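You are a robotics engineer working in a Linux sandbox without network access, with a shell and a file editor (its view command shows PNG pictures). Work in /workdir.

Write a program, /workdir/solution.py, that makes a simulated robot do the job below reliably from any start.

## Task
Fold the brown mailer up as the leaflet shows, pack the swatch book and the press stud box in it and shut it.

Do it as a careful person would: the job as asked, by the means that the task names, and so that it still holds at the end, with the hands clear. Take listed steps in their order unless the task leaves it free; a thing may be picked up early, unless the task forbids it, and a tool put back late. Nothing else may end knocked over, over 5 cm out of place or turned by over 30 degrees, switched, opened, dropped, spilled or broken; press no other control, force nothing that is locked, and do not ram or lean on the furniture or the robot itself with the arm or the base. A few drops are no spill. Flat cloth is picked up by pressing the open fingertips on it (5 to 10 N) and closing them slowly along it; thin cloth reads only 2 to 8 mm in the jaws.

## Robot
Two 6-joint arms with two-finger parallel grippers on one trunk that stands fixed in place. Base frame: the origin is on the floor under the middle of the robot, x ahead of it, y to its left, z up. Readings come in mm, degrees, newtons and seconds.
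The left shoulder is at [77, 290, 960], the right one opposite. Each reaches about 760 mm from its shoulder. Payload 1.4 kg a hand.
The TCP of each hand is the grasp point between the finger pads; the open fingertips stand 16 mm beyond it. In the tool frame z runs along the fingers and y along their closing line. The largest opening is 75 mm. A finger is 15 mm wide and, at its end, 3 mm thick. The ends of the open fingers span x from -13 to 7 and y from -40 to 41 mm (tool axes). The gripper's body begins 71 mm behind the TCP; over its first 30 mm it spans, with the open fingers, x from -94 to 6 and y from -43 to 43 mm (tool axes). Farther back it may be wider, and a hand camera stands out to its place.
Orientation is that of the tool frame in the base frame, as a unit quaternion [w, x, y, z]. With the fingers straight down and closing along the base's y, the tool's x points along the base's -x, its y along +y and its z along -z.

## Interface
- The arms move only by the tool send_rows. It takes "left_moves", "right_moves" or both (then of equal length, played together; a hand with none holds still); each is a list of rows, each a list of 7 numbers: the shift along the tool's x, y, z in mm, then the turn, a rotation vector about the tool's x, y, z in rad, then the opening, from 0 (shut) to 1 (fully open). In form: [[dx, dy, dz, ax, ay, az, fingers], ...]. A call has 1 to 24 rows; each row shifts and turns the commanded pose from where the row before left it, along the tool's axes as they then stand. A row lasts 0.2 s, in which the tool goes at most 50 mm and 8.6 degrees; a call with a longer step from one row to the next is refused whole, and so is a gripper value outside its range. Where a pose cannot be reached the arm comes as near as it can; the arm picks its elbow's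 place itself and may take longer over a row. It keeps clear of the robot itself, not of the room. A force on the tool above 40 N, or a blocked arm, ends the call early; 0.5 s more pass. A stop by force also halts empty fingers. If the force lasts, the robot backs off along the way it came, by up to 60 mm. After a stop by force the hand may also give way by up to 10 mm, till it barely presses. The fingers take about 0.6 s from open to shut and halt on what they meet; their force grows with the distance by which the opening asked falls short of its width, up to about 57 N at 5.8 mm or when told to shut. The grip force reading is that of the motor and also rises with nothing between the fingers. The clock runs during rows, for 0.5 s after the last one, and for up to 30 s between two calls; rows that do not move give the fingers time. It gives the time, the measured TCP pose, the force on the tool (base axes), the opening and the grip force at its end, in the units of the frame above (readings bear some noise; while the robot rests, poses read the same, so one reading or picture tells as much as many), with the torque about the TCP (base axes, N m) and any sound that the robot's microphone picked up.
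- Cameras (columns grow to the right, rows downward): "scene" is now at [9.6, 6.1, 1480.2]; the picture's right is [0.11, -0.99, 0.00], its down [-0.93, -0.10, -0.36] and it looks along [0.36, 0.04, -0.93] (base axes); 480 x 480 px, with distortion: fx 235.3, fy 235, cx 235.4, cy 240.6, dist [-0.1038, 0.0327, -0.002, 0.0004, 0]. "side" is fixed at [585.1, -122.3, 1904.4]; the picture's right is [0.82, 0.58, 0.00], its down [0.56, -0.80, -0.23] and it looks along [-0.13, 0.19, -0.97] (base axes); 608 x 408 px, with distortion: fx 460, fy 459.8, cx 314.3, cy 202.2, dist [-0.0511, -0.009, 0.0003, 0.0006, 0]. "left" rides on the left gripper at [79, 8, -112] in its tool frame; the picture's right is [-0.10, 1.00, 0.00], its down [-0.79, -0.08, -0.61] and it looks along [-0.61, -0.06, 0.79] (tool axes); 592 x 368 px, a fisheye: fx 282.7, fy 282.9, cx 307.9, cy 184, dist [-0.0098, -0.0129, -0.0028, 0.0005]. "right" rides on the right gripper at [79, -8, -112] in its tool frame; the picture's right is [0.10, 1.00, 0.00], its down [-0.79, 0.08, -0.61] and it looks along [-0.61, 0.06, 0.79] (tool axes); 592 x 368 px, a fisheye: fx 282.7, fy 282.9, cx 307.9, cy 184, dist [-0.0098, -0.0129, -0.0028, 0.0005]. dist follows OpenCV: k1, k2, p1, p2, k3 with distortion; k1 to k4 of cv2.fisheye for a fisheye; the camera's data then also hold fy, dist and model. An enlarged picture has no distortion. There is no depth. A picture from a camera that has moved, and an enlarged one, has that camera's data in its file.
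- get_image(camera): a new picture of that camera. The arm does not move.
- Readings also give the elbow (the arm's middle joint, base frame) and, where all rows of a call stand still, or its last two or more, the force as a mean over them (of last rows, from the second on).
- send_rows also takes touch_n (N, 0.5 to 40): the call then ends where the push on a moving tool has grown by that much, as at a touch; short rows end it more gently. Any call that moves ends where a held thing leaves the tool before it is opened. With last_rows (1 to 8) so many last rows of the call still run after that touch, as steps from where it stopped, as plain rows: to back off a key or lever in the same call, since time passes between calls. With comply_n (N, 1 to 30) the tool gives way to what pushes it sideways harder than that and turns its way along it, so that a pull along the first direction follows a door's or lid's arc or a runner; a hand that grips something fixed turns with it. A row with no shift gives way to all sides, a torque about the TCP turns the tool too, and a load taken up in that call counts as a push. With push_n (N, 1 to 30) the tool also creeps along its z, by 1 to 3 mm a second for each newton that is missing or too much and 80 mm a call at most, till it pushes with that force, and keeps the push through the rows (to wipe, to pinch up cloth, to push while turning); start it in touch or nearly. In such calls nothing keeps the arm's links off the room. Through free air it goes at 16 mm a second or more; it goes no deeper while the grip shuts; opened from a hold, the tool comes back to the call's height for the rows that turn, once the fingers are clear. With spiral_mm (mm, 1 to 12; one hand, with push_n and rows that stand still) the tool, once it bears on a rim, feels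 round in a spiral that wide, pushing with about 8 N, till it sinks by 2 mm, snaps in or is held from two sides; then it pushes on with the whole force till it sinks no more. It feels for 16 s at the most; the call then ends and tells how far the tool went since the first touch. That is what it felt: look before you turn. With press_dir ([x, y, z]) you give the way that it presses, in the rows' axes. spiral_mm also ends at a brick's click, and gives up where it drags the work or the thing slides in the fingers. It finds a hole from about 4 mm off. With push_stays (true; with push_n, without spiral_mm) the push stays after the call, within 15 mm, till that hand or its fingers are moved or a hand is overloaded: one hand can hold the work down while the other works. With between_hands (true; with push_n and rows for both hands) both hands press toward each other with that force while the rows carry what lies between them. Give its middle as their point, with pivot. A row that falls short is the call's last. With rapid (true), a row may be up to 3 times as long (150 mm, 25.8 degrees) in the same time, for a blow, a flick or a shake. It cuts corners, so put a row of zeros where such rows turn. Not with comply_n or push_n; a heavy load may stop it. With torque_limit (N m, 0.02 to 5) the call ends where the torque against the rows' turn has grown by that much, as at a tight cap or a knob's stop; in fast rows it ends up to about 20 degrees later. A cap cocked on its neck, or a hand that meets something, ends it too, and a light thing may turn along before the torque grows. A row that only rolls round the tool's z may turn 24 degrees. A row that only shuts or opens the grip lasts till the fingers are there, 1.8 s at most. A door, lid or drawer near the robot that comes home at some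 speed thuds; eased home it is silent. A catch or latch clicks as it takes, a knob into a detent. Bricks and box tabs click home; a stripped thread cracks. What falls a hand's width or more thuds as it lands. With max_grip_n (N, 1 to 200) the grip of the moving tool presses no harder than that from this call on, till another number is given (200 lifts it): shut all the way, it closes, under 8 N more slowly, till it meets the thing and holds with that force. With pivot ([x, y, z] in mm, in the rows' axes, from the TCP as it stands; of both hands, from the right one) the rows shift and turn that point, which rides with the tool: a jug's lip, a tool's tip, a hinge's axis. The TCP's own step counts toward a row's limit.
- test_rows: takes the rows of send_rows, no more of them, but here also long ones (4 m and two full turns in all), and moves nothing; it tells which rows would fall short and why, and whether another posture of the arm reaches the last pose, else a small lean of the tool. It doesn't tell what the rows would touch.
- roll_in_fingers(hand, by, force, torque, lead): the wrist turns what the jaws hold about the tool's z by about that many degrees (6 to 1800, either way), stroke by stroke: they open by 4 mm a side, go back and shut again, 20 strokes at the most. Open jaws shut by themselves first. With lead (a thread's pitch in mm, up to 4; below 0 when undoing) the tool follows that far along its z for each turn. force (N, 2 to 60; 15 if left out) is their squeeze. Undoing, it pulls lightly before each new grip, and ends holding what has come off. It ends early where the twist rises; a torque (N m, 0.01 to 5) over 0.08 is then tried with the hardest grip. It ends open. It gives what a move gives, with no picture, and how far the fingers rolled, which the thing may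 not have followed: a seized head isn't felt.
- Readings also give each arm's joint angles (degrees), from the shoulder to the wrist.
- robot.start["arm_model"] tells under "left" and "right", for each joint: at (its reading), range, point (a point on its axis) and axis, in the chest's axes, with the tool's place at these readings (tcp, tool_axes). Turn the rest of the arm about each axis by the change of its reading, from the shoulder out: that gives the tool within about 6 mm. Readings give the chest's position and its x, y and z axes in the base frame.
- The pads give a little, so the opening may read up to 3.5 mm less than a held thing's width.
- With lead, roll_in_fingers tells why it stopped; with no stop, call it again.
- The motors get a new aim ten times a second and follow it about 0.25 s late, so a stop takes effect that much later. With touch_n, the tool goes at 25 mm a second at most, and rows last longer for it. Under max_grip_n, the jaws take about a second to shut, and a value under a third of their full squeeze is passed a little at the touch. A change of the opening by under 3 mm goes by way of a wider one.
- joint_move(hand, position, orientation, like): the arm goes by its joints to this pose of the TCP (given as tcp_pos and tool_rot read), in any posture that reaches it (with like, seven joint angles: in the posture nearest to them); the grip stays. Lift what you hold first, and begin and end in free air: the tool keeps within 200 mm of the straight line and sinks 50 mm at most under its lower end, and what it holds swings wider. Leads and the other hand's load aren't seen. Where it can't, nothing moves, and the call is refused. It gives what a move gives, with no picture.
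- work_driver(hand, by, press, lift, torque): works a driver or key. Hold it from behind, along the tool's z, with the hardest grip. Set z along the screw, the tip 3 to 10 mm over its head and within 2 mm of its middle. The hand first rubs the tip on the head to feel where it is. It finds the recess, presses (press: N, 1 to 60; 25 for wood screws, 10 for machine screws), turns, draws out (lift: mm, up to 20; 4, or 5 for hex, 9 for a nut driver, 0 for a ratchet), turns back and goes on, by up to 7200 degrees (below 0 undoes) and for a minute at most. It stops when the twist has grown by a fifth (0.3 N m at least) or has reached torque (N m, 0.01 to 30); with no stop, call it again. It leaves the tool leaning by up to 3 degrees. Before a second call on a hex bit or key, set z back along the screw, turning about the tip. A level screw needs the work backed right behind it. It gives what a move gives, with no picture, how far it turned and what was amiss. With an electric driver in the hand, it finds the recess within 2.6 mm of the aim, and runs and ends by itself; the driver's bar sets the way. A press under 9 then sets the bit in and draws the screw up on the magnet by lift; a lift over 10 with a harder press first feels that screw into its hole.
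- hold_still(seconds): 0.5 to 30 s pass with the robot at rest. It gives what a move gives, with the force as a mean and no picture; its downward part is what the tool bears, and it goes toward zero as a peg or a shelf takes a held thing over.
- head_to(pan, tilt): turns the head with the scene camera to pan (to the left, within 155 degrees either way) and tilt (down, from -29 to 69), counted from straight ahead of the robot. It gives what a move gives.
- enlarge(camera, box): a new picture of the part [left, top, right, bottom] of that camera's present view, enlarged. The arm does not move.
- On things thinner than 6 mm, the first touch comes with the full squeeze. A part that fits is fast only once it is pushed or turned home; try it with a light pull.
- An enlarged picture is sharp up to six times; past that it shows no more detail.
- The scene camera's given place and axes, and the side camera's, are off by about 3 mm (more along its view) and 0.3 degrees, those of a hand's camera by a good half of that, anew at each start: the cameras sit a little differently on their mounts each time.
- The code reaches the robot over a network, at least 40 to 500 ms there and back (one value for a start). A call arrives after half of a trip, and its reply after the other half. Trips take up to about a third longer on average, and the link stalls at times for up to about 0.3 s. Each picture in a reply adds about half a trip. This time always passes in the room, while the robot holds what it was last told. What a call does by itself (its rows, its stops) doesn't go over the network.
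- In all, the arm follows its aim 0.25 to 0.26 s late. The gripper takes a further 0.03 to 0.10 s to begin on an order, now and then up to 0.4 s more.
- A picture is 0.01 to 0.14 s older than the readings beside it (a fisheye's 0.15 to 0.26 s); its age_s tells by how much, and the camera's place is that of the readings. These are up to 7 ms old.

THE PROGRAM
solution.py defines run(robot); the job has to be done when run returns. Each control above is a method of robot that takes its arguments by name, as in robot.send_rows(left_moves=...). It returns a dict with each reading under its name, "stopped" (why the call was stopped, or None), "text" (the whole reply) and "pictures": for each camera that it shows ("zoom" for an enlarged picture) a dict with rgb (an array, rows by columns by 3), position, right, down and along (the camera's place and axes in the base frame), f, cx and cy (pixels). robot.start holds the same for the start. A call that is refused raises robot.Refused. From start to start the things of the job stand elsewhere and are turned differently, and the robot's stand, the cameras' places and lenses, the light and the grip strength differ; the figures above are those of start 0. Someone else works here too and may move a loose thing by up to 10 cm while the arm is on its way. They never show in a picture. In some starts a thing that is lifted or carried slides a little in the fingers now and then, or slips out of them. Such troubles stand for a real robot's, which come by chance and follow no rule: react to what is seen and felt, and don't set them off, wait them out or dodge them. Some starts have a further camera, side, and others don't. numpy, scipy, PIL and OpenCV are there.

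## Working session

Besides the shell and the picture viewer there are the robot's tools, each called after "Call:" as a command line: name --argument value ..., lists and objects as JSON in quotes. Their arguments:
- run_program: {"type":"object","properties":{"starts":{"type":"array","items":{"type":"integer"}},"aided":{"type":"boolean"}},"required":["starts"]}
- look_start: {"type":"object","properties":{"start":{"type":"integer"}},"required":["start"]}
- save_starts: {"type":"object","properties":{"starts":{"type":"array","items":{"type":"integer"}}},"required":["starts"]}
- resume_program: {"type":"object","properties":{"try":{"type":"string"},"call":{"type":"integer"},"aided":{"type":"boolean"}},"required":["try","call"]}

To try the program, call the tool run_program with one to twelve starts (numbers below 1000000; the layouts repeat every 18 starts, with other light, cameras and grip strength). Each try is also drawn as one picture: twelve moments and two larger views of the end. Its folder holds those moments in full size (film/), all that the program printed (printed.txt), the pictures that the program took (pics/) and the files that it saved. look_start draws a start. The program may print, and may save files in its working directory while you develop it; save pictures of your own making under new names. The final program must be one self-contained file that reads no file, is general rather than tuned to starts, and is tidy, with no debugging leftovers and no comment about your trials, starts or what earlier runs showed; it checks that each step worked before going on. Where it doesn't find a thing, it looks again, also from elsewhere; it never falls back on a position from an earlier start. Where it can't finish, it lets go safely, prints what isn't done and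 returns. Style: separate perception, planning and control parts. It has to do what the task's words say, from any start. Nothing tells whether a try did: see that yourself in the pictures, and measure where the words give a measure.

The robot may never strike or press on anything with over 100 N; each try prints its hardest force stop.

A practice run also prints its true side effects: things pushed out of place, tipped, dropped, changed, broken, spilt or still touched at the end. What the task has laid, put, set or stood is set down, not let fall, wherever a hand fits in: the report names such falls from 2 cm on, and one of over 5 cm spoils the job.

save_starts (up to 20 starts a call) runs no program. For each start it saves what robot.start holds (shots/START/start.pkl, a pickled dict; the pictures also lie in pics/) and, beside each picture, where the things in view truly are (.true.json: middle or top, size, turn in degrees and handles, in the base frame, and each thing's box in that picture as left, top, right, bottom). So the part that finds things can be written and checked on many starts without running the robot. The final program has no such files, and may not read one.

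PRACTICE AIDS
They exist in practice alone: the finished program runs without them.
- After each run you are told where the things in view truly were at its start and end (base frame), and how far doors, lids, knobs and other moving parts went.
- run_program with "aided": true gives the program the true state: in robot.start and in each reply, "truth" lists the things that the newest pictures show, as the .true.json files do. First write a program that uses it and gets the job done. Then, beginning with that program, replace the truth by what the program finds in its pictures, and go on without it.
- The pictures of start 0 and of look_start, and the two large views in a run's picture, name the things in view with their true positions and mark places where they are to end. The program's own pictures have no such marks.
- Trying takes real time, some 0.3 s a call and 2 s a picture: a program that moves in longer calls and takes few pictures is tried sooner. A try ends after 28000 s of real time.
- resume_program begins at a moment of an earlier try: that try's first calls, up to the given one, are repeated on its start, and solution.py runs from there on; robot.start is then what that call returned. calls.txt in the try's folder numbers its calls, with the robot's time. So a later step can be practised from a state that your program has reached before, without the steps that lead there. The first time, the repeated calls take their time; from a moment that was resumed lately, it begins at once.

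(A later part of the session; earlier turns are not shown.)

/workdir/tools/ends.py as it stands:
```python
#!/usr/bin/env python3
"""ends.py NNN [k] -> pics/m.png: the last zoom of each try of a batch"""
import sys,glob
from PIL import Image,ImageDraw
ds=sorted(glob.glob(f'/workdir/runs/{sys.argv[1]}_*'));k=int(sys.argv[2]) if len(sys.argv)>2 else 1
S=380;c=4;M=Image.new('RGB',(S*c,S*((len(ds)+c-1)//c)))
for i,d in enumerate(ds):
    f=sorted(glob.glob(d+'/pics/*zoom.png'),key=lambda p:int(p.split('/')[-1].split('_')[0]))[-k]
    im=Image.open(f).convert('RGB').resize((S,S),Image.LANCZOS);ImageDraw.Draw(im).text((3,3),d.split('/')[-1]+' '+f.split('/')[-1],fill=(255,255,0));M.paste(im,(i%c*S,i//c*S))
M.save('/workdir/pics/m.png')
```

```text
truly, parts that move: brown mailer right outer wall turns from 90 (shut) to 0 (open) degrees: -0 at the start, -1.5 to 90.4 on the way, 89.5 at the end; brown mailer right wall top turns from 90 (shut) to 0 (open) degrees: 0 at the start, 0 to 97.5 on the way, 92.7 at the end; brown mailer right front ear turns from 90 (shut) to 0 (open) degrees: -0 at the start, -14.1 to 166.1 on the way, 89.5 at the end; brown mailer right inner wall turns from 90 (shut) to 0 (open) degrees: 0 at the start, 0 to 110.4 on the way, 86.6 at the end; brown mailer right back ear turns from 90 (shut) to 0 (open) degrees: 0 at the start, -0.4 to 158.3 on the way, 89.5 at the end; brown mailer front wall turns from 90 (shut) to 0 (open) degrees: 0 at the start, 0 to 140.8 on the way, 86.1 at the end; brown mailer back wall turns from 90 (shut) to 0 (open) degrees: -0 at the start, -0 to 88.5 on the way, 88.5 at the end; brown mailer left front ear turns from 90 (shut) to 0 (open) degrees: -0 at the start, -12.5 to 144.9 on the way, 89.5 at the end
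The mailer is folded, packed and shut.

start 135: the program ran to its end; ended at 1162 s after 438 calls; force stops 0; side effects: none; picture: runs/076_start135/film.png
truly, at the start (base frame, mm): brown mailer middle [299.0, 81.0, 741.0], turned -103.0 degrees; swatch book middle [353.0, 396.0, 748.0], turned -120.0 degrees; brown mailer inside top [303.0, 80.0, 743.0], turned -103.0 degrees; press stud box middle [409.0, -325.0, 749.0], turned 104.0 degrees; brown mailer left inner wall middle [343.0, 277.0, 741.0], turned to 0.0 degrees (shut 90.0, open 0.0); mailer leaflet middle [599.0, 417.0, 873.0], turned -92.0 degrees; brown mailer left wall top middle [336.0, 245.0, 741.0], turned to 0.0 degrees (shut 90.0, open 0.0); brown mailer right inner wall middle [255.0, -115.0, 741.0], turned to 0.0 degrees (shut 90.0, open 0.0); brown mailer left front ear middle [240.0, 223.0, 741.0], turned to -0.0 degrees (shut 90.0, open 0.0); brown mailer left outer wall middle [328.0, 212.0, 741.0], turned to -0.0 degrees (shut 90.0, open 0.0); brown mailer right wall top middle [263.0, -83.0, 741.0], turned to 0.0 degrees (shut 90.0, open 0.0)
truly, at the end (base frame, mm): brown mailer middle [402.0, -7.0, 741.0], turned -85.0 degrees; swatch book middle [406.0, -10.0, 751.0], turned 96.0 degrees; brown mailer inside top [406.0, -7.0, 743.0], turned -85.0 degrees; press stud box middle [407.0, -9.0, 769.0], turned 95.0 degrees; mailer leaflet middle [599.0, 417.0, 873.0], turned -92.0 degrees; brown mailer right front ear middle [376.0, -110.0, 773.0], turned to 89.5 degrees (shut 90.0, open 0.0); brown mailer right wall top middle [411.0, -107.0, 802.0], turned to 92.7 degrees (shut 90.0, open 0.0); brown mailer left wall top middle [393.0, 93.0, 802.0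], turned to 93.0 degrees (shut 90.0, open 0.0); brown mailer left front ear middle [358.0, 89.0, 773.0], turned to 89.5 degrees (shut 90.0, open 0.0); brown mailer right outer wall middle [412.0, -110.0, 772.0], turned to 89.5 degrees (shut 90.0, open 0.0); brown mailer left outer wall middle [393.0, 96.0, 772.0], turned to 89.5 degrees (shut 90.0, open 0.0); brown mailer right inner wall middle [411.0, -103.0, 772.0], turned to 86.6 degrees (shut 90.0, open 0.0); brown mailer right lid wing middle [415.0, -96.0, 778.0], turned to 95.1 degrees (shut 90.0, open 0.0); brown mailer left inner wall middle [393.0, 89.0, 772.0], turned to 86.3 degrees (shut 90.0, open 0.0)
truly, parts that move: brown mailer left inner wall turns from 90 (shut) to 0 (open) degrees: 0 at the start, 0 to 110.1 on the way, 86.3 at the end; brown mailer left wall top turns from 90 (shut) to 0 (open) degrees: 0 at the start, -0.8 to 98.5 on the way, 93 at the end; brown mailer right inner wall turns from 90 (shut) to 0 (open) degrees: 0 at the start, 0 to 110.4 on the way, 86.6 at the end; brown mailer left front ear turns from 90 (shut) to 0 (open) degrees: -0 at the start, -13.5 to 146.5 on the way, 89.5 at the end; brown mailer left outer wall turns from 90 (shut) to 0 (open) degrees: -0 at the start, -0 to 90.4 on the way, 89.5 at the end; brown mailer right wall top turns from 90 (shut) to 0 (open) degrees: 0 at the start, 0 to 97.8 on the way, 92.7 at the end; brown mailer left back ear turns from 90 (shut) to 0 (open) degrees: 0 at the start, -4 to 139.9 on the way, 89.5 at the end; brown mailer front wall turns from 90 (shut) to 0 (open) degrees: 0 at the start, 0 to 141.3 on the way, 85.1 at the end
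The mailer is folded, packed and shut.

start 136: the program ran to its end; ended at 1073 s after 478 calls; force stops 0; side effects: none; picture: runs/076_start136/film.png
truly, at the start (base frame, mm): brown mailer middle [390.0, -3.0, 741.0], turned 59.0 degrees; swatch book middle [303.0, 356.0, 748.0], turned 80.0 degrees; brown mailer inside top [387.0, -1.0, 743.0], turned 59.0 degrees; press stud box middle [443.0, -240.0, 749.0], turned 157.0 degrees; brown mailer left outer wall middle [322.0, -118.0, 741.0], turned to -0.0 degrees (shut 90.0, open 0.0); brown mailer left wall top middle [304.0, -147.0, 741.0], turned to 0.0 degrees (shut 90.0, open 0.0); brown mailer right lid wing middle [295.0, 187.0, 741.0], turned to 0.0 degrees (shut 90.0, open 0.0); brown mailer right back ear middle [379.0, 150.0, 741.0], turned to 0.0 degrees (shut 90.0, open 0.0); brown mailer left back ear middle [250.0, -66.0, 741.0], turned to 0.0 degrees (shut 90.0, open 0.0); brown mailer lid middle [238.0, 88.0, 741.0], turned to -0.0 degrees (shut 90.0, open 0.0); brown mailer back wall middle [313.0, 43.0, 741.0], turned to -0.0 degrees (shut 90.0, open 0.0); brown mailer left inner wall middle [287.0, -176.0, 741.0], turned to 0.0 degrees (shut 90.0, open 0.0); brown mailer left front ear middle [401.0, -157.0, 741.0], turned to -0.0 degrees (shut 90.0, open 0.0); brown mailer tuck flap middle [165.0, 131.0, 741.0], turned to -0.0 degrees (shut 90.0, open 0.0); brown mailer front wall middle [467.0, -49.0, 741.0], turned to 0.0 degrees (shut 90.0, open 0.0); brown mailer right outer wall middle [459.0, 112.0, 741.0], turned to -0.0 degrees (shut 90.0, open 0.0)
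truly, at the end (base frame, mm): brown mailer middle [398.0, 0.0, 741.0], turned -90.0 degrees; swatch book middle [403.0, -1.0, 751.0], turned 91.0 degrees; brown mailer inside top [402.0, 0.0, 743.0], turned -90.0 degrees; press stud box middle [404.0, 4.0, 769.0], turned -90.0 degrees; brown mailer right front ear middle [363.0, -100.0, 773.0], turned to 89.5 degrees (shut 90.0, open 0.0); brown mailer right wall top middle [398.0, -100.0, 802.0], turned to 92.9 degrees (shut 90.0, open 0.0); brown mailer left front ear middle [363.0, 100.0, 773.0], turned to 89.5 degrees (shut 90.0, open 0.0); brown mailer left wall top middle [398.0, 101.0, 802.0], turned to 93.5 degrees (shut 90.0, open 0.0); brown mailer right outer wall middle [398.0, -103.0, 772.0], turned to 89.6 degrees (shut 90.0, open 0.0); brown mailer left outer wall middle [398.0, 104.0, 772.0], turned to 89.6 degrees (shut 90.0, open 0.0); brown mailer right inner wall middle [398.0, -96.0, 772.0], turned to 86.4 degrees (shut 90.0, open 0.0); brown mailer left inner wall middle [398.0, 97.0, 772.0], turned to 85.8 degrees (shut 90.0, open 0.0); brown mailer right lid wing middle [399.0, -89.0, 778.0], turned to 97.7 degrees (shut 90.0, open 0.0); brown mailer left lid wing middle [399.0, 90.0, 778.0], turned to 95.1 degrees (shut 90.0, open 0.0)
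truly, parts that move: brown mailer left outer wall turns from 90 (shut) to 0 (open) degrees: -0 at the start, -0 to 90.3 on the way, 89.6 at the end; brown mailer left wall top turns from 90 (shut) to 0 (open) degrees: 0 at the start, -0.8 to 97.9 on the way, 93.5 at the end; brown mailer right lid wing turns from 90 (shut) to 0 (open) degrees: 0 at the start, -6.8 to 163.6 on the way, 97.7 at the end; brown mailer right back ear turns from 90 (shut) to 0 (open) degrees: 0 at the start, -0.6 to 158.6 on the way, 89.5 at the end; brown mailer left back ear turns from 90 (shut) to 0 (open) degrees: 0 at the start, -4.5 to 140.1 on the way, 89.5 at the end; brown mailer lid turns from 90 (shut) to 0 (open) degrees: -0 at the start, -4.9 to 91.9 on the way, 91.9 at the end; brown mailer back wall turns from 90 (shut) to 0 (open) degrees: -0 at the start, -0.1 to 90.4 on the way, 90.4 at the end; brown mailer left inner wall turns from 90 (shut) to 0 (open) degrees: 0 at the start, 0 to 107 on the way, 85.8 at the end
The mailer is folded, packed and shut.

start 138: the program ran to its end; ended at 1221 s after 462 calls; force stops 0; side effects: none; picture: runs/076_start138/film.png
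truly, at the start (base frame, mm): brown mailer middle [460.0, -30.0, 741.0], turned -135.0 degrees; swatch book middle [291.0, 213.0, 748.0], turned 153.0 degrees; brown mailer inside top [463.0, -32.0, 743.0], turned -135.0 degrees; press stud box middle [392.0, -276.0, 749.0], turned -4.0 degrees; brown mailer right inner wall middle [317.0, -171.0, 741.0], turned to 0.0 degrees (shut 90.0, open 0.0); brown mailer right front ear middle [308.0, -56.0, 741.0], turned to -0.0 degrees (shut 90.0, open 0.0); brown mailer right wall top middle [341.0, -148.0, 741.0], turned to 0.0 degrees (shut 90.0, open 0.0); brown mailer front wall middle [397.0, 34.0, 741.0], turned to 0.0 degrees (shut 90.0, open 0.0); brown mailer right outer wall middle [365.0, -124.0, 741.0], turned to -0.0 degrees (shut 90.0, open 0.0); brown mailer right back ear middle [433.0, -181.0, 741.0], turned to 0.0 degrees (shut 90.0, open 0.0); brown mailer left front ear middle [487.0, 122.0, 741.0], turned to -0.0 degrees (shut 90.0, open 0.0); brown mailer right lid wing middle [505.0, -237.0, 741.0], turned to 0.0 degrees (shut 90.0, open 0.0); brown mailer back wall middle [523.0, -93.0, 741.0], turned to -0.0 degrees (shut 90.0, open 0.0); brown mailer left outer wall middle [555.0, 65.0, 741.0], turned to -0.0 degrees (shut 90.0, open 0.0); brown mailer lid middle [585.0, -156.0, 741.0], turned to -0.0 degrees (shut 90.0, open 0.0); brown mailer left wall top middle [579.0, 89.0, 741.0], turned to 0.0 degrees (shut 90.0, open 0.0)
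truly, at the end (base frame, mm): brown mailer middle [397.0, -11.0, 741.0], turned -84.0 degrees; swatch book middle [401.0, -11.0, 751.0], turned -83.0 degrees; brown mailer inside top [401.0, -11.0, 743.0], turned -84.0 degrees; press stud box middle [399.0, -10.0, 769.0], turned -84.0 degrees; brown mailer right front ear middle [374.0, -114.0, 771.0], turned to 89.5 degrees (shut 90.0, open 0.0); brown mailer right wall top middle [407.0, -111.0, 802.0], turned to 92.6 degrees (shut 90.0, open 0.0); brown mailer left wall top middle [387.0, 88.0, 802.0], turned to 93.0 degrees (shut 90.0, open 0.0); brown mailer left front ear middle [353.0, 85.0, 771.0], turned to 89.5 degrees (shut 90.0, open 0.0); brown mailer right outer wall middle [407.0, -114.0, 772.0], turned to 89.6 degrees (shut 90.0, open 0.0); brown mailer right inner wall middle [406.0, -107.0, 772.0], turned to 86.7 degrees (shut 90.0, open 0.0); brown mailer left outer wall middle [386.0, 92.0, 772.0], turned to 89.6 degrees (shut 90.0, open 0.0); brown mailer right lid wing middle [406.0, -101.0, 778.0], turned to 95.7 degrees (shut 90.0, open 0.0)
truly, parts that move: brown mailer right inner wall turns from 90 (shut) to 0 (open) degrees: 0 at the start, 0 to 109.9 on the way, 86.7 at the end; brown mailer right front ear turns from 90 (shut) to 0 (open) degrees: -0 at the start, -12.9 to 164 on the way, 89.5 at the end; brown mailer right wall top turns from 90 (shut) to 0 (open) degrees: 0 at the start, 0 to 98.6 on the way, 92.6 at the end; brown mailer front wall turns from 90 (shut) to 0 (open) degrees: 0 at the start, 0 to 140.3 on the way, 89.1 at the end; brown mailer right outer wall turns from 90 (shut) to 0 (open) degrees: -0 at the start, -1.8 to 90.4 on the way, 89.6 at the end; brown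 mailer right back ear turns from 90 (shut) to 0 (open) degrees: 0 at the start, -0.4 to 156.9 on the way, 89.5 at the end; brown mailer left front ear turns from 90 (shut) to 0 (open) degrees: -0 at the start, -11.3 to 143.3 on the way, 89.5 at the end; brown mailer right lid wing turns from 90 (shut) to 0 (open) degrees: 0 at the start, -7.1 to 160.3 on the way, 95.7 at the end
The mailer is folded, packed and shut.

start 140: the program ran to its end; ended at 1119 s after 498 calls; force stops 0; side effects: none; picture: runs/076_start140/film.png
truly, at the start (base frame, mm): brown mailer middle [449.0, 0.0, 741.0], turned -120.0 degrees; swatch book middle [392.0, 325.0, 748.0], turned -17.0 degrees; brown mailer inside top [452.0, -2.0, 743.0], turned -120.0 degrees; press stud box middle [594.0, -284.0, 749.0], turned 61.0 degrees; brown mailer front wall middle [372.0, 44.0, 741.0], turned to 0.0 degrees (shut 90.0, open 0.0); brown mailer left front ear middle [436.0, 153.0, 741.0], turned to -0.0 degrees (shut 90.0, open 0.0); brown mailer right front ear middle [309.0, -65.0, 741.0], turned to -0.0 degrees (shut 90.0, open 0.0); brown mailer left outer wall middle [516.0, 116.0, 741.0], turned to -0.0 degrees (shut 90.0, open 0.0); brown mailer left wall top middle [533.0, 145.0, 741.0], turned to 0.0 degrees (shut 90.0, open 0.0); brown mailer left inner wall middle [550.0, 174.0, 741.0], turned to 0.0 degrees (shut 90.0, open 0.0); brown mailer right outer wall middle [382.0, -116.0, 741.0], turned to -0.0 degrees (shut 90.0, open 0.0); brown mailer right inner wall middle [348.0, -174.0, 741.0], turned to 0.0 degrees (shut 90.0, open 0.0); brown mailer right wall top middle [365.0, -146.0, 741.0], turned to 0.0 degrees (shut 90.0, open 0.0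); brown mailer back wall middle [527.0, -45.0, 741.0], turned to -0.0 degrees (shut 90.0, open 0.0); brown mailer left back ear middle [588.0, 65.0, 741.0], turned to 0.0 degrees (shut 90.0, open 0.0); brown mailer right back ear middle [462.0, -154.0, 741.0], turned to 0.0 degrees (shut 90.0, open 0.0)
truly, at the end (base frame, mm): brown mailer middle [397.0, 4.0, 741.0], turned -90.0 degrees; swatch book middle [400.0, 2.0, 751.0], turned 90.0 degrees; brown mailer inside top [401.0, 4.0, 743.0], turned -90.0 degrees; press stud box middle [401.0, 4.0, 769.0], turned 91.0 degrees; brown mailer right front ear middle [362.0, -96.0, 773.0], turned to 89.5 degrees (shut 90.0, open 0.0); brown mailer left front ear middle [362.0, 104.0, 773.0], turned to 89.5 degrees (shut 90.0, open 0.0); brown mailer right wall top middle [398.0, -96.0, 802.0], turned to 92.3 degrees (shut 90.0, open 0.0); brown mailer left wall top middle [397.0, 104.0, 802.0], turned to 92.7 degrees (shut 90.0, open 0.0); brown mailer right outer wall middle [398.0, -100.0, 772.0], turned to 89.6 degrees (shut 90.0, open 0.0); brown mailer left outer wall middle [397.0, 107.0, 772.0], turned to 89.6 degrees (shut 90.0, open 0.0); brown mailer right inner wall middle [398.0, -93.0, 772.0], turned to 87.0 degrees (shut 90.0, open 0.0); brown mailer left inner wall middle [397.0, 100.0, 772.0], turned to 86.7 degrees (shut 90.0, open 0.0); brown mailer right lid wing middle [398.0, -85.0, 778.0], turned to 97.9 degrees (shut 90.0, open 0.0); brown mailer left lid wing middle [398.0, 93.0, 778.0], turned to 98.1 degrees (shut 90.0, open 0.0)
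truly, parts that move: brown mailer front wall turns from 90 (shut) to 0 (open) degrees: 0 at the start, 0 to 140.1 on the way, 84.8 at the end; brown mailer left front ear turns from 90 (shut) to 0 (open) degrees: -0 at the start, -10.9 to 143.4 on the way, 89.5 at the end; brown mailer right front ear turns from 90 (shut) to 0 (open) degrees: -0 at the start, -12.5 to 166.9 on the way, 89.5 at the end; brown mailer left outer wall turns from 90 (shut) to 0 (open) degrees: -0 at the start, -0 to 90.4 on the way, 89.6 at the end; brown mailer left wall top turns from 90 (shut) to 0 (open) degrees: 0 at the start, -0.8 to 97 on the way, 92.7 at the end; brown mailer left inner wall turns from 90 (shut) to 0 (open) degrees: 0 at the start, 0 to 111.1 on the way, 86.7 at the end; brown mailer right outer wall turns from 90 (shut) to 0 (open) degrees: -0 at the start, -1.8 to 90.4 on the way, 89.6 at the end; brown mailer right inner wall turns from 90 (shut) to 0 (open) degrees: 0 at the start, 0 to 111.8 on the way, 87 at the end
The mailer is folded, packed and shut.

start 141: the program ran to its end; ended at 1078 s after 409 calls; force stops 0; side effects: none; picture: runs/076_start141/film.png
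truly, at the start (base frame, mm): brown mailer middle [317.0, 162.0, 741.0], turned -80.0 degrees; swatch book middle [387.0, 491.0, 748.0], turned -84.0 degrees; brown mailer inside top [321.0, 163.0, 743.0], turned -80.0 degrees; press stud box middle [477.0, -104.0, 749.0], turned 98.0 degrees; brown mailer right front ear middle [252.0, 23.0, 741.0], turned to -0.0 degrees (shut 90.0, open 0.0); brown mailer left inner wall middle [283.0, 360.0, 741.0], turned to 0.0 degrees (shut 90.0, open 0.0); brown mailer right wall top middle [346.0, -3.0, 741.0], turned to 0.0 degrees (shut 90.0, open 0.0); brown mailer left wall top middle [288.0, 327.0, 741.0], turned to 0.0 degrees (shut 90.0, open 0.0); brown mailer right outer wall middle [340.0, 30.0, 741.0], turned to -0.0 degrees (shut 90.0, open 0.0); brown mailer left back ear middle [382.0, 301.0, 741.0], turned to 0.0 degrees (shut 90.0, open 0.0); brown mailer right inner wall middle [352.0, -36.0, 741.0], turned to 0.0 degrees (shut 90.0, open 0.0); brown mailer left outer wall middle [294.0, 294.0, 741.0], turned to -0.0 degrees (shut 90.0, open 0.0); brown mailer left lid wing middle [473.0, 305.0, 741.0], turned to 0.0 degrees (shut 90.0, open 0.0); brown mailer front wall middle [229.0, 147.0, 741.0], turned to 0.0 degrees (shut 90.0, open 0.0); brown mailer right back ear middle [426.0, 53.0, 741.0], turned to 0.0 degrees (shut 90.0, open 0.0); brown mailer left front ear middle [209.0, 271.0, 741.0], turned to -0.0 degrees (shut 90.0, open 0.0)
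truly, at the end (base frame, mm): brown mailer middle [396.0, -2.0, 741.0], turned -90.0 degrees; swatch book middle [400.0, -1.0, 751.0], turned 90.0 degrees; press stud box middle [396.0, -2.0, 769.0], turned 90.0 degrees; mailer leaflet middle [574.0, 543.0, 873.0], turned -79.0 degrees; brown mailer right front ear middle [361.0, -101.0, 773.0], turned to 89.5 degrees (shut 90.0, open 0.0); brown mailer right wall top middle [396.0, -102.0, 802.0], turned to 92.9 degrees (shut 90.0, open 0.0); brown mailer right outer wall middle [396.0, -105.0, 772.0], turned to 89.5 degrees (shut 90.0, open 0.0); brown mailer left front ear middle [362.0, 99.0, 773.0], turned to 89.5 degrees (shut 90.0, open 0.0); brown mailer left wall top middle [397.0, 99.0, 802.0], turned to 93.1 degrees (shut 90.0, open 0.0); brown mailer right inner wall middle [396.0, -98.0, 772.0], turned to 86.4 degrees (shut 90.0, open 0.0); brown mailer right lid wing middle [400.0, -90.0, 778.0], turned to 99.7 degrees (shut 90.0, open 0.0); brown mailer left outer wall middle [397.0, 102.0, 772.0], turned to 89.5 degrees (shut 90.0, open 0.0)
truly, parts that move: brown mailer right front ear turns from 90 (shut) to 0 (open) degrees: -0 at the start, -13.6 to 167.7 on the way, 89.5 at the end; brown mailer left inner wall turns from 90 (shut) to 0 (open) degrees: 0 at the start, 0 to 110.1 on the way, 86.1 at the end; brown mailer right wall top turns from 90 (shut) to 0 (open) degrees: 0 at the start, 0 to 97.8 on the way, 92.9 at the end; brown mailer left wall top turns from 90 (shut) to 0 (open) degrees: 0 at the start, -0.8 to 94.3 on the way, 93.1 at the end; brown mailer right outer wall turns from 90 (shut) to 0 (open) degrees: -0 at the start, -1.7 to 90.4 on the way, 89.5 at the end; brown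 mailer left back ear turns from 90 (shut) to 0 (open) degrees: 0 at the start, -4 to 139.5 on the way, 89.5 at the end; brown mailer right inner wall turns from 90 (shut) to 0 (open) degrees: 0 at the start, 0 to 110.9 on the way, 86.4 at the end; brown mailer left outer wall turns from 90 (shut) to 0 (open) degrees: -0 at the start, -0 to 90.4 on the way, 89.5 at the end
The mailer is folded, packed and shut.

start 142: the program ran to its end; ended at 1063 s after 422 calls; force stops 0; side effects: none; picture: runs/076_start142/film.png
truly, at the start (base frame, mm): brown mailer middle [442.0, -33.0, 741.0], turned -18.0 degrees; swatch book middle [366.0, 463.0, 748.0], turned -75.0 degrees; brown mailer inside top [444.0, -29.0, 743.0], turned -18.0 degrees; press stud box middle [308.0, -236.0, 749.0], turned 83.0 degrees; brown mailer left front ear middle [295.0, -78.0, 741.0], turned to -0.0 degrees (shut 90.0, open 0.0); brown mailer front wall middle [415.0, -118.0, 741.0], turned to 0.0 degrees (shut 90.0, open 0.0); brown mailer left outer wall middle [315.0, 8.0, 741.0], turned to -0.0 degrees (shut 90.0, open 0.0); brown mailer left wall top middle [282.0, 18.0, 741.0], turned to 0.0 degrees (shut 90.0, open 0.0); brown mailer left inner wall middle [251.0, 28.0, 741.0], turned to 0.0 degrees (shut 90.0, open 0.0); brown mailer right front ear middle [535.0, -156.0, 741.0], turned to -0.0 degrees (shut 90.0, open 0.0); brown mailer left back ear middle [349.0, 89.0, 741.0], turned to 0.0 degrees (shut 90.0, open 0.0); mailer leaflet middle [640.0, 462.0, 873.0], turned -86.0 degrees; brown mailer back wall middle [470.0, 52.0, 741.0], turned to -0.0 degrees (shut 90.0, open 0.0); brown mailer right outer wall middle [570.0, -74.0, 741.0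], turned to -0.0 degrees (shut 90.0, open 0.0); brown mailer right wall top middle [602.0, -84.0, 741.0], turned to 0.0 degrees (shut 90.0, open 0.0); brown mailer right back ear middle [589.0, 12.0, 741.0], turned to 0.0 degrees (shut 90.0, open 0.0)
truly, at the end (base frame, mm): brown mailer middle [391.0, 1.0, 741.0], turned -89.0 degrees; swatch book middle [395.0, -2.0, 751.0], turned 92.0 degrees; brown mailer inside top [395.0, 1.0, 743.0], turned -89.0 degrees; press stud box middle [396.0, 2.0, 769.0], turned 92.0 degrees; brown mailer right front ear middle [358.0, -100.0, 772.0], turned to 89.5 degrees (shut 90.0, open 0.0); brown mailer right wall top middle [393.0, -99.0, 803.0], turned to 89.6 degrees (shut 90.0, open 0.0); brown mailer left wall top middle [388.0, 101.0, 802.0], turned to 93.0 degrees (shut 90.0, open 0.0); brown mailer left front ear middle [354.0, 100.0, 772.0], turned to 89.5 degrees (shut 90.0, open 0.0); brown mailer right outer wall middle [393.0, -103.0, 772.0], turned to 89.5 degrees (shut 90.0, open 0.0); brown mailer left outer wall middle [388.0, 104.0, 772.0], turned to 89.5 degrees (shut 90.0, open 0.0); brown mailer right inner wall middle [393.0, -96.0, 773.0], turned to 89.8 degrees (shut 90.0, open 0.0); brown mailer right lid wing middle [394.0, -89.0, 778.0], turned to 95.9 degrees (shut 90.0, open 0.0); brown mailer left inner wall middle [389.0, 97.0, 772.0], turned to 86.3 degrees (shut 90.0, open 0.0); brown mailer left lid wing middle [390.0, 90.0, 778.0], turned to 95.8 degrees (shut 90.0, open 0.0)
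truly, parts that move: brown mailer left front ear turns from 90 (shut) to 0 (open) degrees: -0 at the start, -9.7 to 144.3 on the way, 89.5 at the end; brown mailer front wall turns from 90 (shut) to 0 (open) degrees: 0 at the start, 0 to 139.5 on the way, 86 at the end; brown mailer left outer wall turns from 90 (shut) to 0 (open) degrees: -0 at the start, -0 to 90.4 on the way, 89.5 at the end; brown mailer left wall top turns from 90 (shut) to 0 (open) degrees: 0 at the start, -0.7 to 94.7 on the way, 93 at the end; brown mailer left inner wall turns from 90 (shut) to 0 (open) degrees: 0 at the start, 0 to 113.1 on the way, 86.3 at the end; brown mailer right front ear turns from 90 (shut) to 0 (open) degrees: -0 at the start, -11.6 to 167.5 on the way, 89.5 at the end; brown mailer left back ear turns from 90 (shut) to 0 (open) degrees: 0 at the start, -4.4 to 141 on the way, 89.5 at the end; brown mailer back wall turns from 90 (shut) to 0 (open) degrees: -0 at the start, -0 to 90.3 on the way, 90.3 at the end
The mailer is folded, packed and shut.
```

```bash
cd /workdir; python3 tools/ends.py 076; md5sum solution.py bak/final_076.py; for d in runs/076_*; do echo $d $(ls $d/pics/*.png | grep -v "/000_" | grep "left\|right" | sed 's/.*\///; s/.png//; s/_left/L/; s/_right/R/' | awk '$1+0>52' | tr '\n' ' ') "| joint_move at:" $(grep joint_move $d/calls.txt | cut -d' ' -f1 | tr '\n' ' '); done; cut -d' ' -f4- runs/076_*/calls.txt | sort | uniq -c | sort -rn | head
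```

```text
c9de3f3c640c3c465ca9a77fcdf17c88  solution.py
c9de3f3c640c3c465ca9a77fcdf17c88  bak/final_076.py
runs/076_start126 054R 064L 085R 350L 374R | joint_move at: 1 2 4 5 282 284
runs/076_start128 060R 077L 343L 368L | joint_move at: 1 2 4 5 232 242
runs/076_start129 061L 082R 343L 367R | joint_move at: 1 2 4 5 229 231 277 289
runs/076_start131 061L 082R 100L 132R 147L 410L 436L | joint_move at: 1 2 4 5 89 100 292 302 335 342 354
runs/076_start133 059L 083L 103R 378L 401R | joint_move at: 1 2 4 5 255 265 305 307 309 311
runs/076_start134 063R 330L 354R | joint_move at: 1 2 4 5 219 229 266 278
runs/076_start135 059L 080R 104R 365L 389R | joint_move at: 1 2 4 5 255 265
runs/076_start136 054R 064L 085R 379L 404L 427R | joint_move at: 1 2 4 5 311 323 337 343
runs/076_start138 054R 064L 085R 377L 402R | joint_move at: 1 2 4 5 240 255 307 311 322
runs/076_start140 054R 064L 086L 107R 393L 421L 444R | joint_move at: 1 2 4 5 267 269 271 318 325 337 354 360
runs/076_start141 064R 331L 356R | joint_move at: 1 2 4 5 218 228 266 277
runs/076_start142 054R 066R 347L 372R | joint_move at: 1 2 4 5 274 281 293
   4176 send_rows
    635 enlarge
    327 get_image
     99 joint_move
     60 hold_still
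     12 head_to
```

View /workdir/pics/m.png

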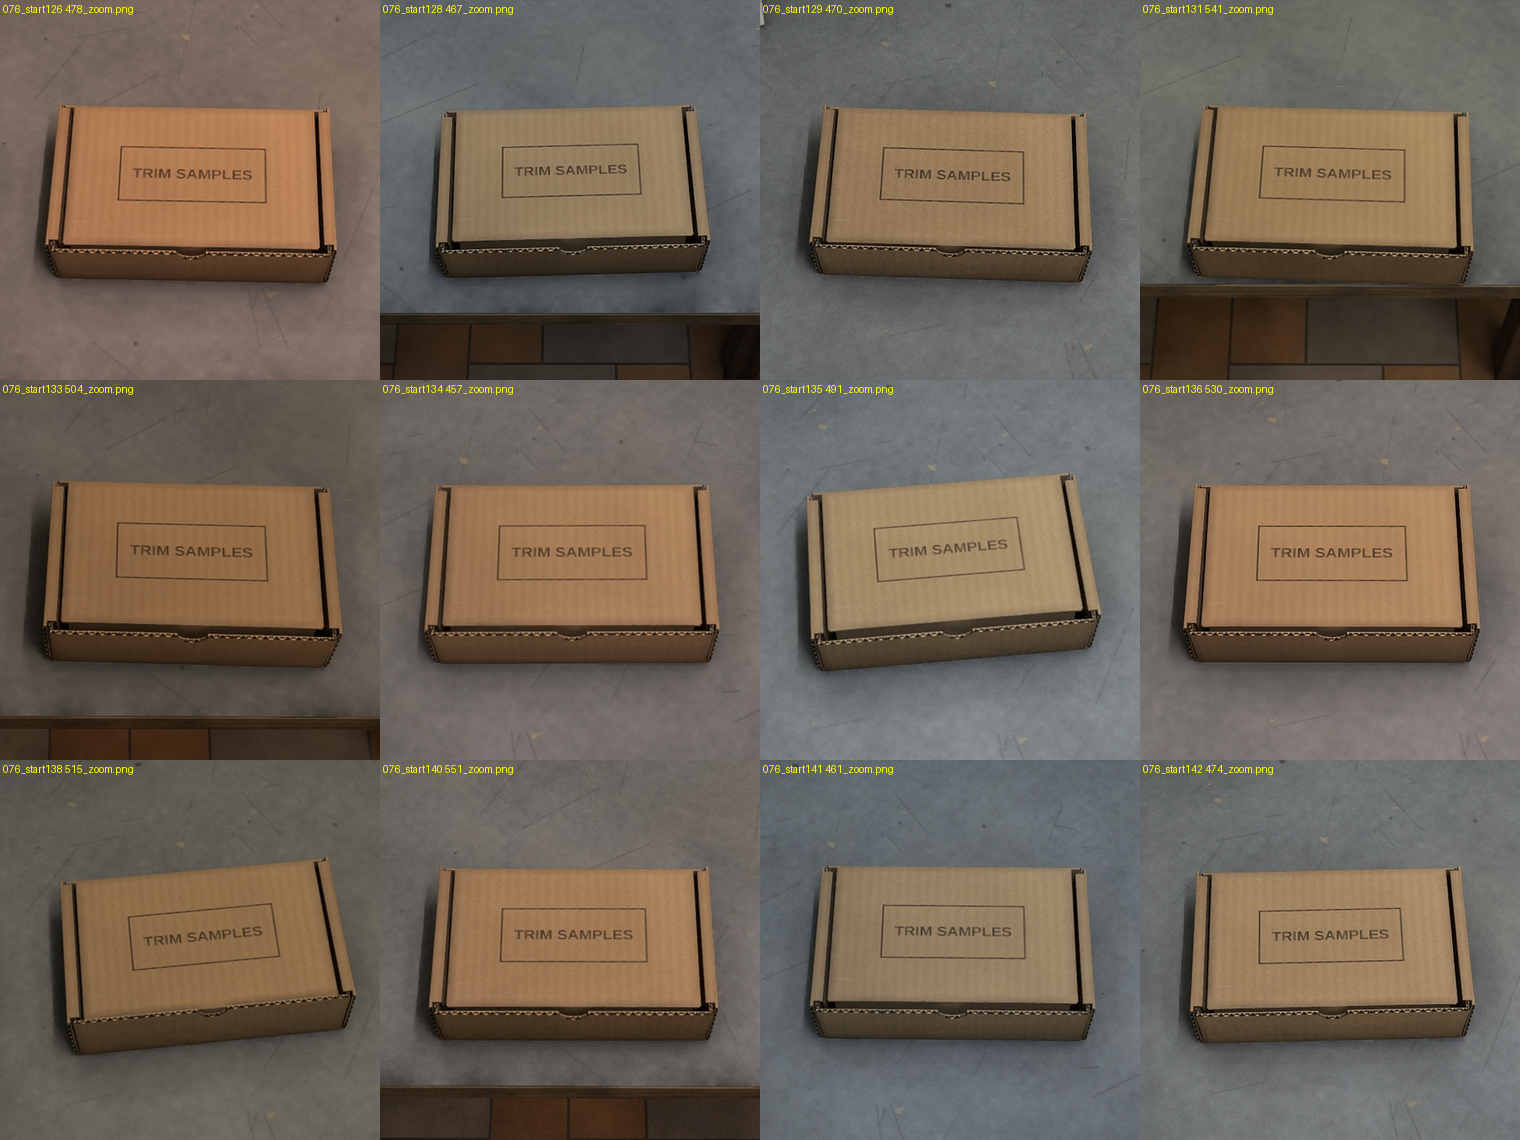

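```bash
cd /workdir; for s in "131 48 125" "133 48 88" "135 66 106" "136 326 360" "140 50 80" "140 340 376"; do set -- $s; echo "$1: $(awk -v a=$2 -v b=$3 '$1>=a&&$1<=b{n=$4; sub("send_rows","s",n); sub("enlarge","E",n); sub("get_image","IMG",n); sub("joint_move","JM",n); printf "%s%s ", n, (n=="s"?sprintf("%.0f",$2-t):"")} {t=$2}' runs/076_start$1/calls.txt)"; done
cat > /tmp/t.py <<'EOF'
import glob,cv2,numpy as np
rows=[]
for s,hs in ((131,(82,132)),(133,(59,83)),(135,(80,104)),(136,(379,404)),(140,(64,86)),(140,(393,421))):
    fs=sorted(glob.glob(f'/workdir/runs/076_start{s}/pics/*.png'));num=lambda f:int(f.split('/')[-1][:3]);ims=[]
    for h in hs:
        sc=[f for f in fs if 'scene' in f and num(f)<h][-1];hd=[f for f in fs if num(f)==h][0]
        for f,im in((sc,cv2.imread(sc)[140:340,70:410]),(hd,cv2.resize(cv2.imread(hd),(322,200)))):
            im=im.copy();cv2.putText(im,f'{s} {f.split("/")[-1][:-4]}',(3,13),0,.45,(0,255,255));ims.append(im)
    rows.append(np.hstack(ims))
cv2.imwrite('/workdir/pics/m.png',np.vstack(rows))
EOF
python3 /tmp/t.py
```

```text
131: E s4 IMG s2 s2 s2 s2 s4 s2 s1 s1 s1 s2 s3 IMG E IMG E s4 IMG E s2 s2 s2 s2 s3 s2 s1 s1 s1 s2 s5 s5 IMG E s2 s2 s2 s2 s1 s1 JM s1 s1 s2 s1 s1 s1 s1 s2 s3 s3 JM s3 E IMG E IMG E IMG E s4 IMG s2 s2 s2 s2 s1 s2 s1 s1 s1 s2 s3 s5 IMG E s2 
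133: IMG s2 s2 s4 s1 s1 s2 s2 s2 s1 s1 s3 s1 s3 E IMG E IMG E s3 IMG s2 s2 s2 s2 s2 s2 s1 s1 s1 s2 s2 IMG E IMG E s3 IMG s2 s2 s2 
135: s2 s2 s1 s1 s2 s1 s2 s1 s1 s3 s1 s4 E IMG E IMG E IMG E s5 IMG s2 s2 s2 s2 s2 s3 s1 s2 s1 s3 s5 s4 s2 E s3 s5 s5 s3 E s3 
136: E E IMG E s5 IMG s2 s2 s2 s2 s1 JM s1 s1 s1 s2 s1 JM s1 s1 s1 s2 s1 s5 s1 E E IMG E s5 IMG s2 s2 s2 s2 
140: E s3 IMG s2 s2 s1 s1 s2 s1 s1 s1 s1 s2 s1 s3 E IMG E IMG E s3 IMG s2 s2 s2 s2 s3 s2 s1 s1 s1 
140: E E IMG E s4 s3 IMG s2 s2 s2 s2 s2 s3 s1 JM s5 s1 s1 s2 s1 JM s1 s1 s1 s2 s1 s5 s1 E E IMG E s4 IMG s2 s2 s2 
```

View /workdir/pics/m.png

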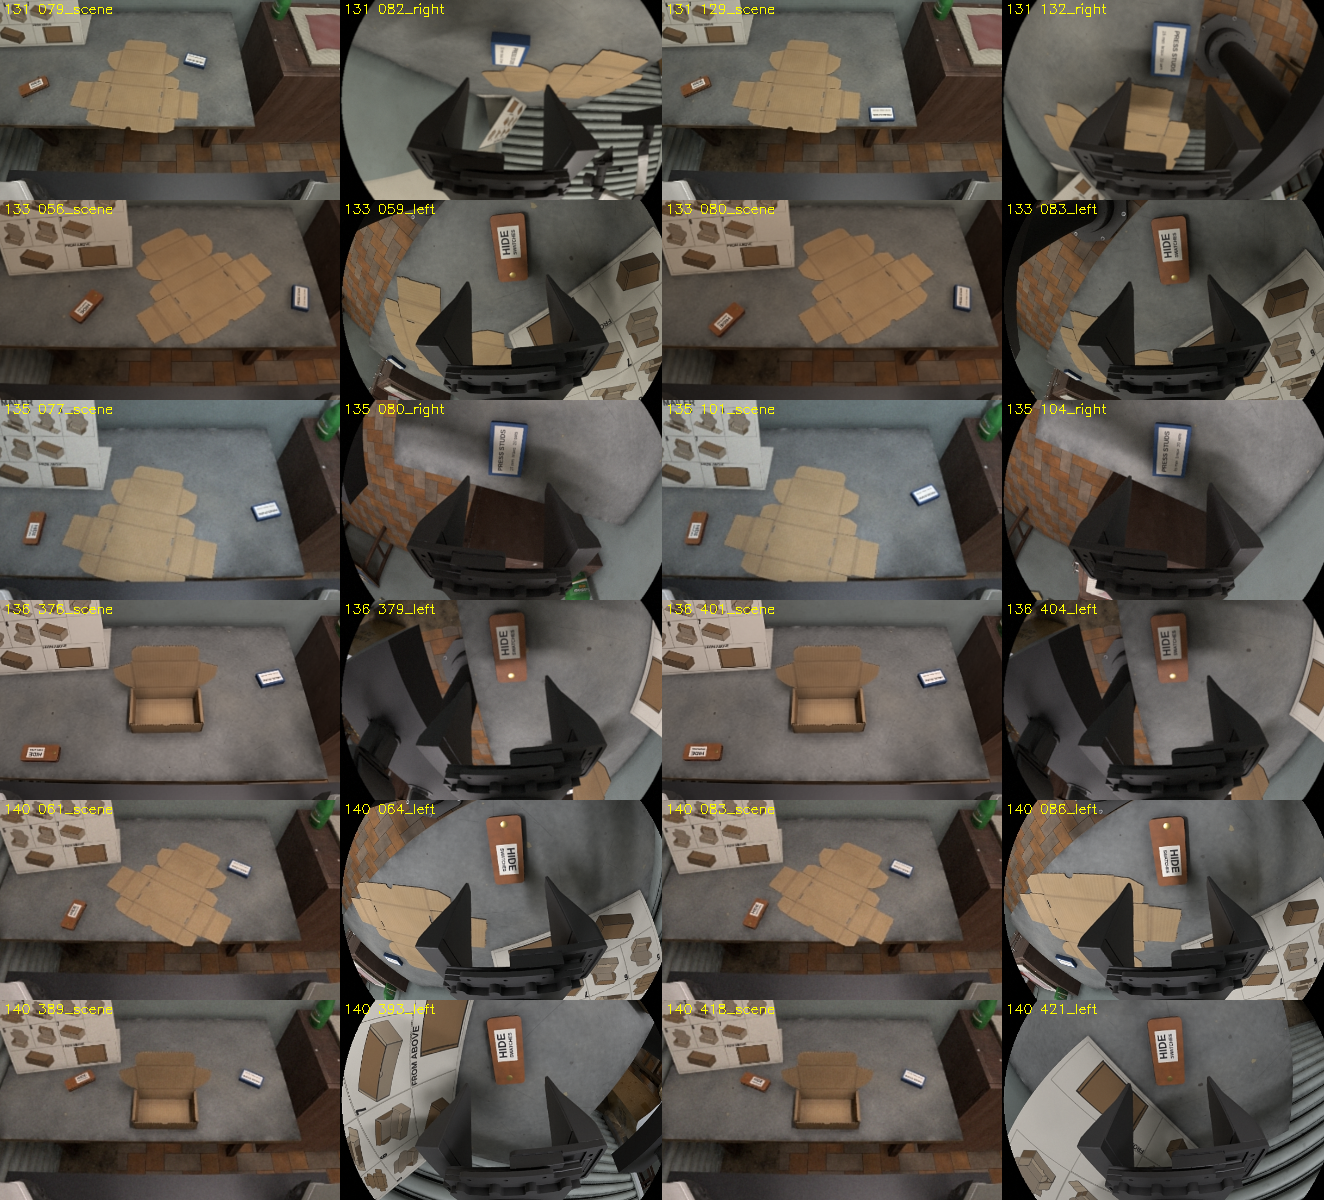

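```bash
cd /workdir; cmp solution.py bak/final_076.py && echo same
```

```text
same
```

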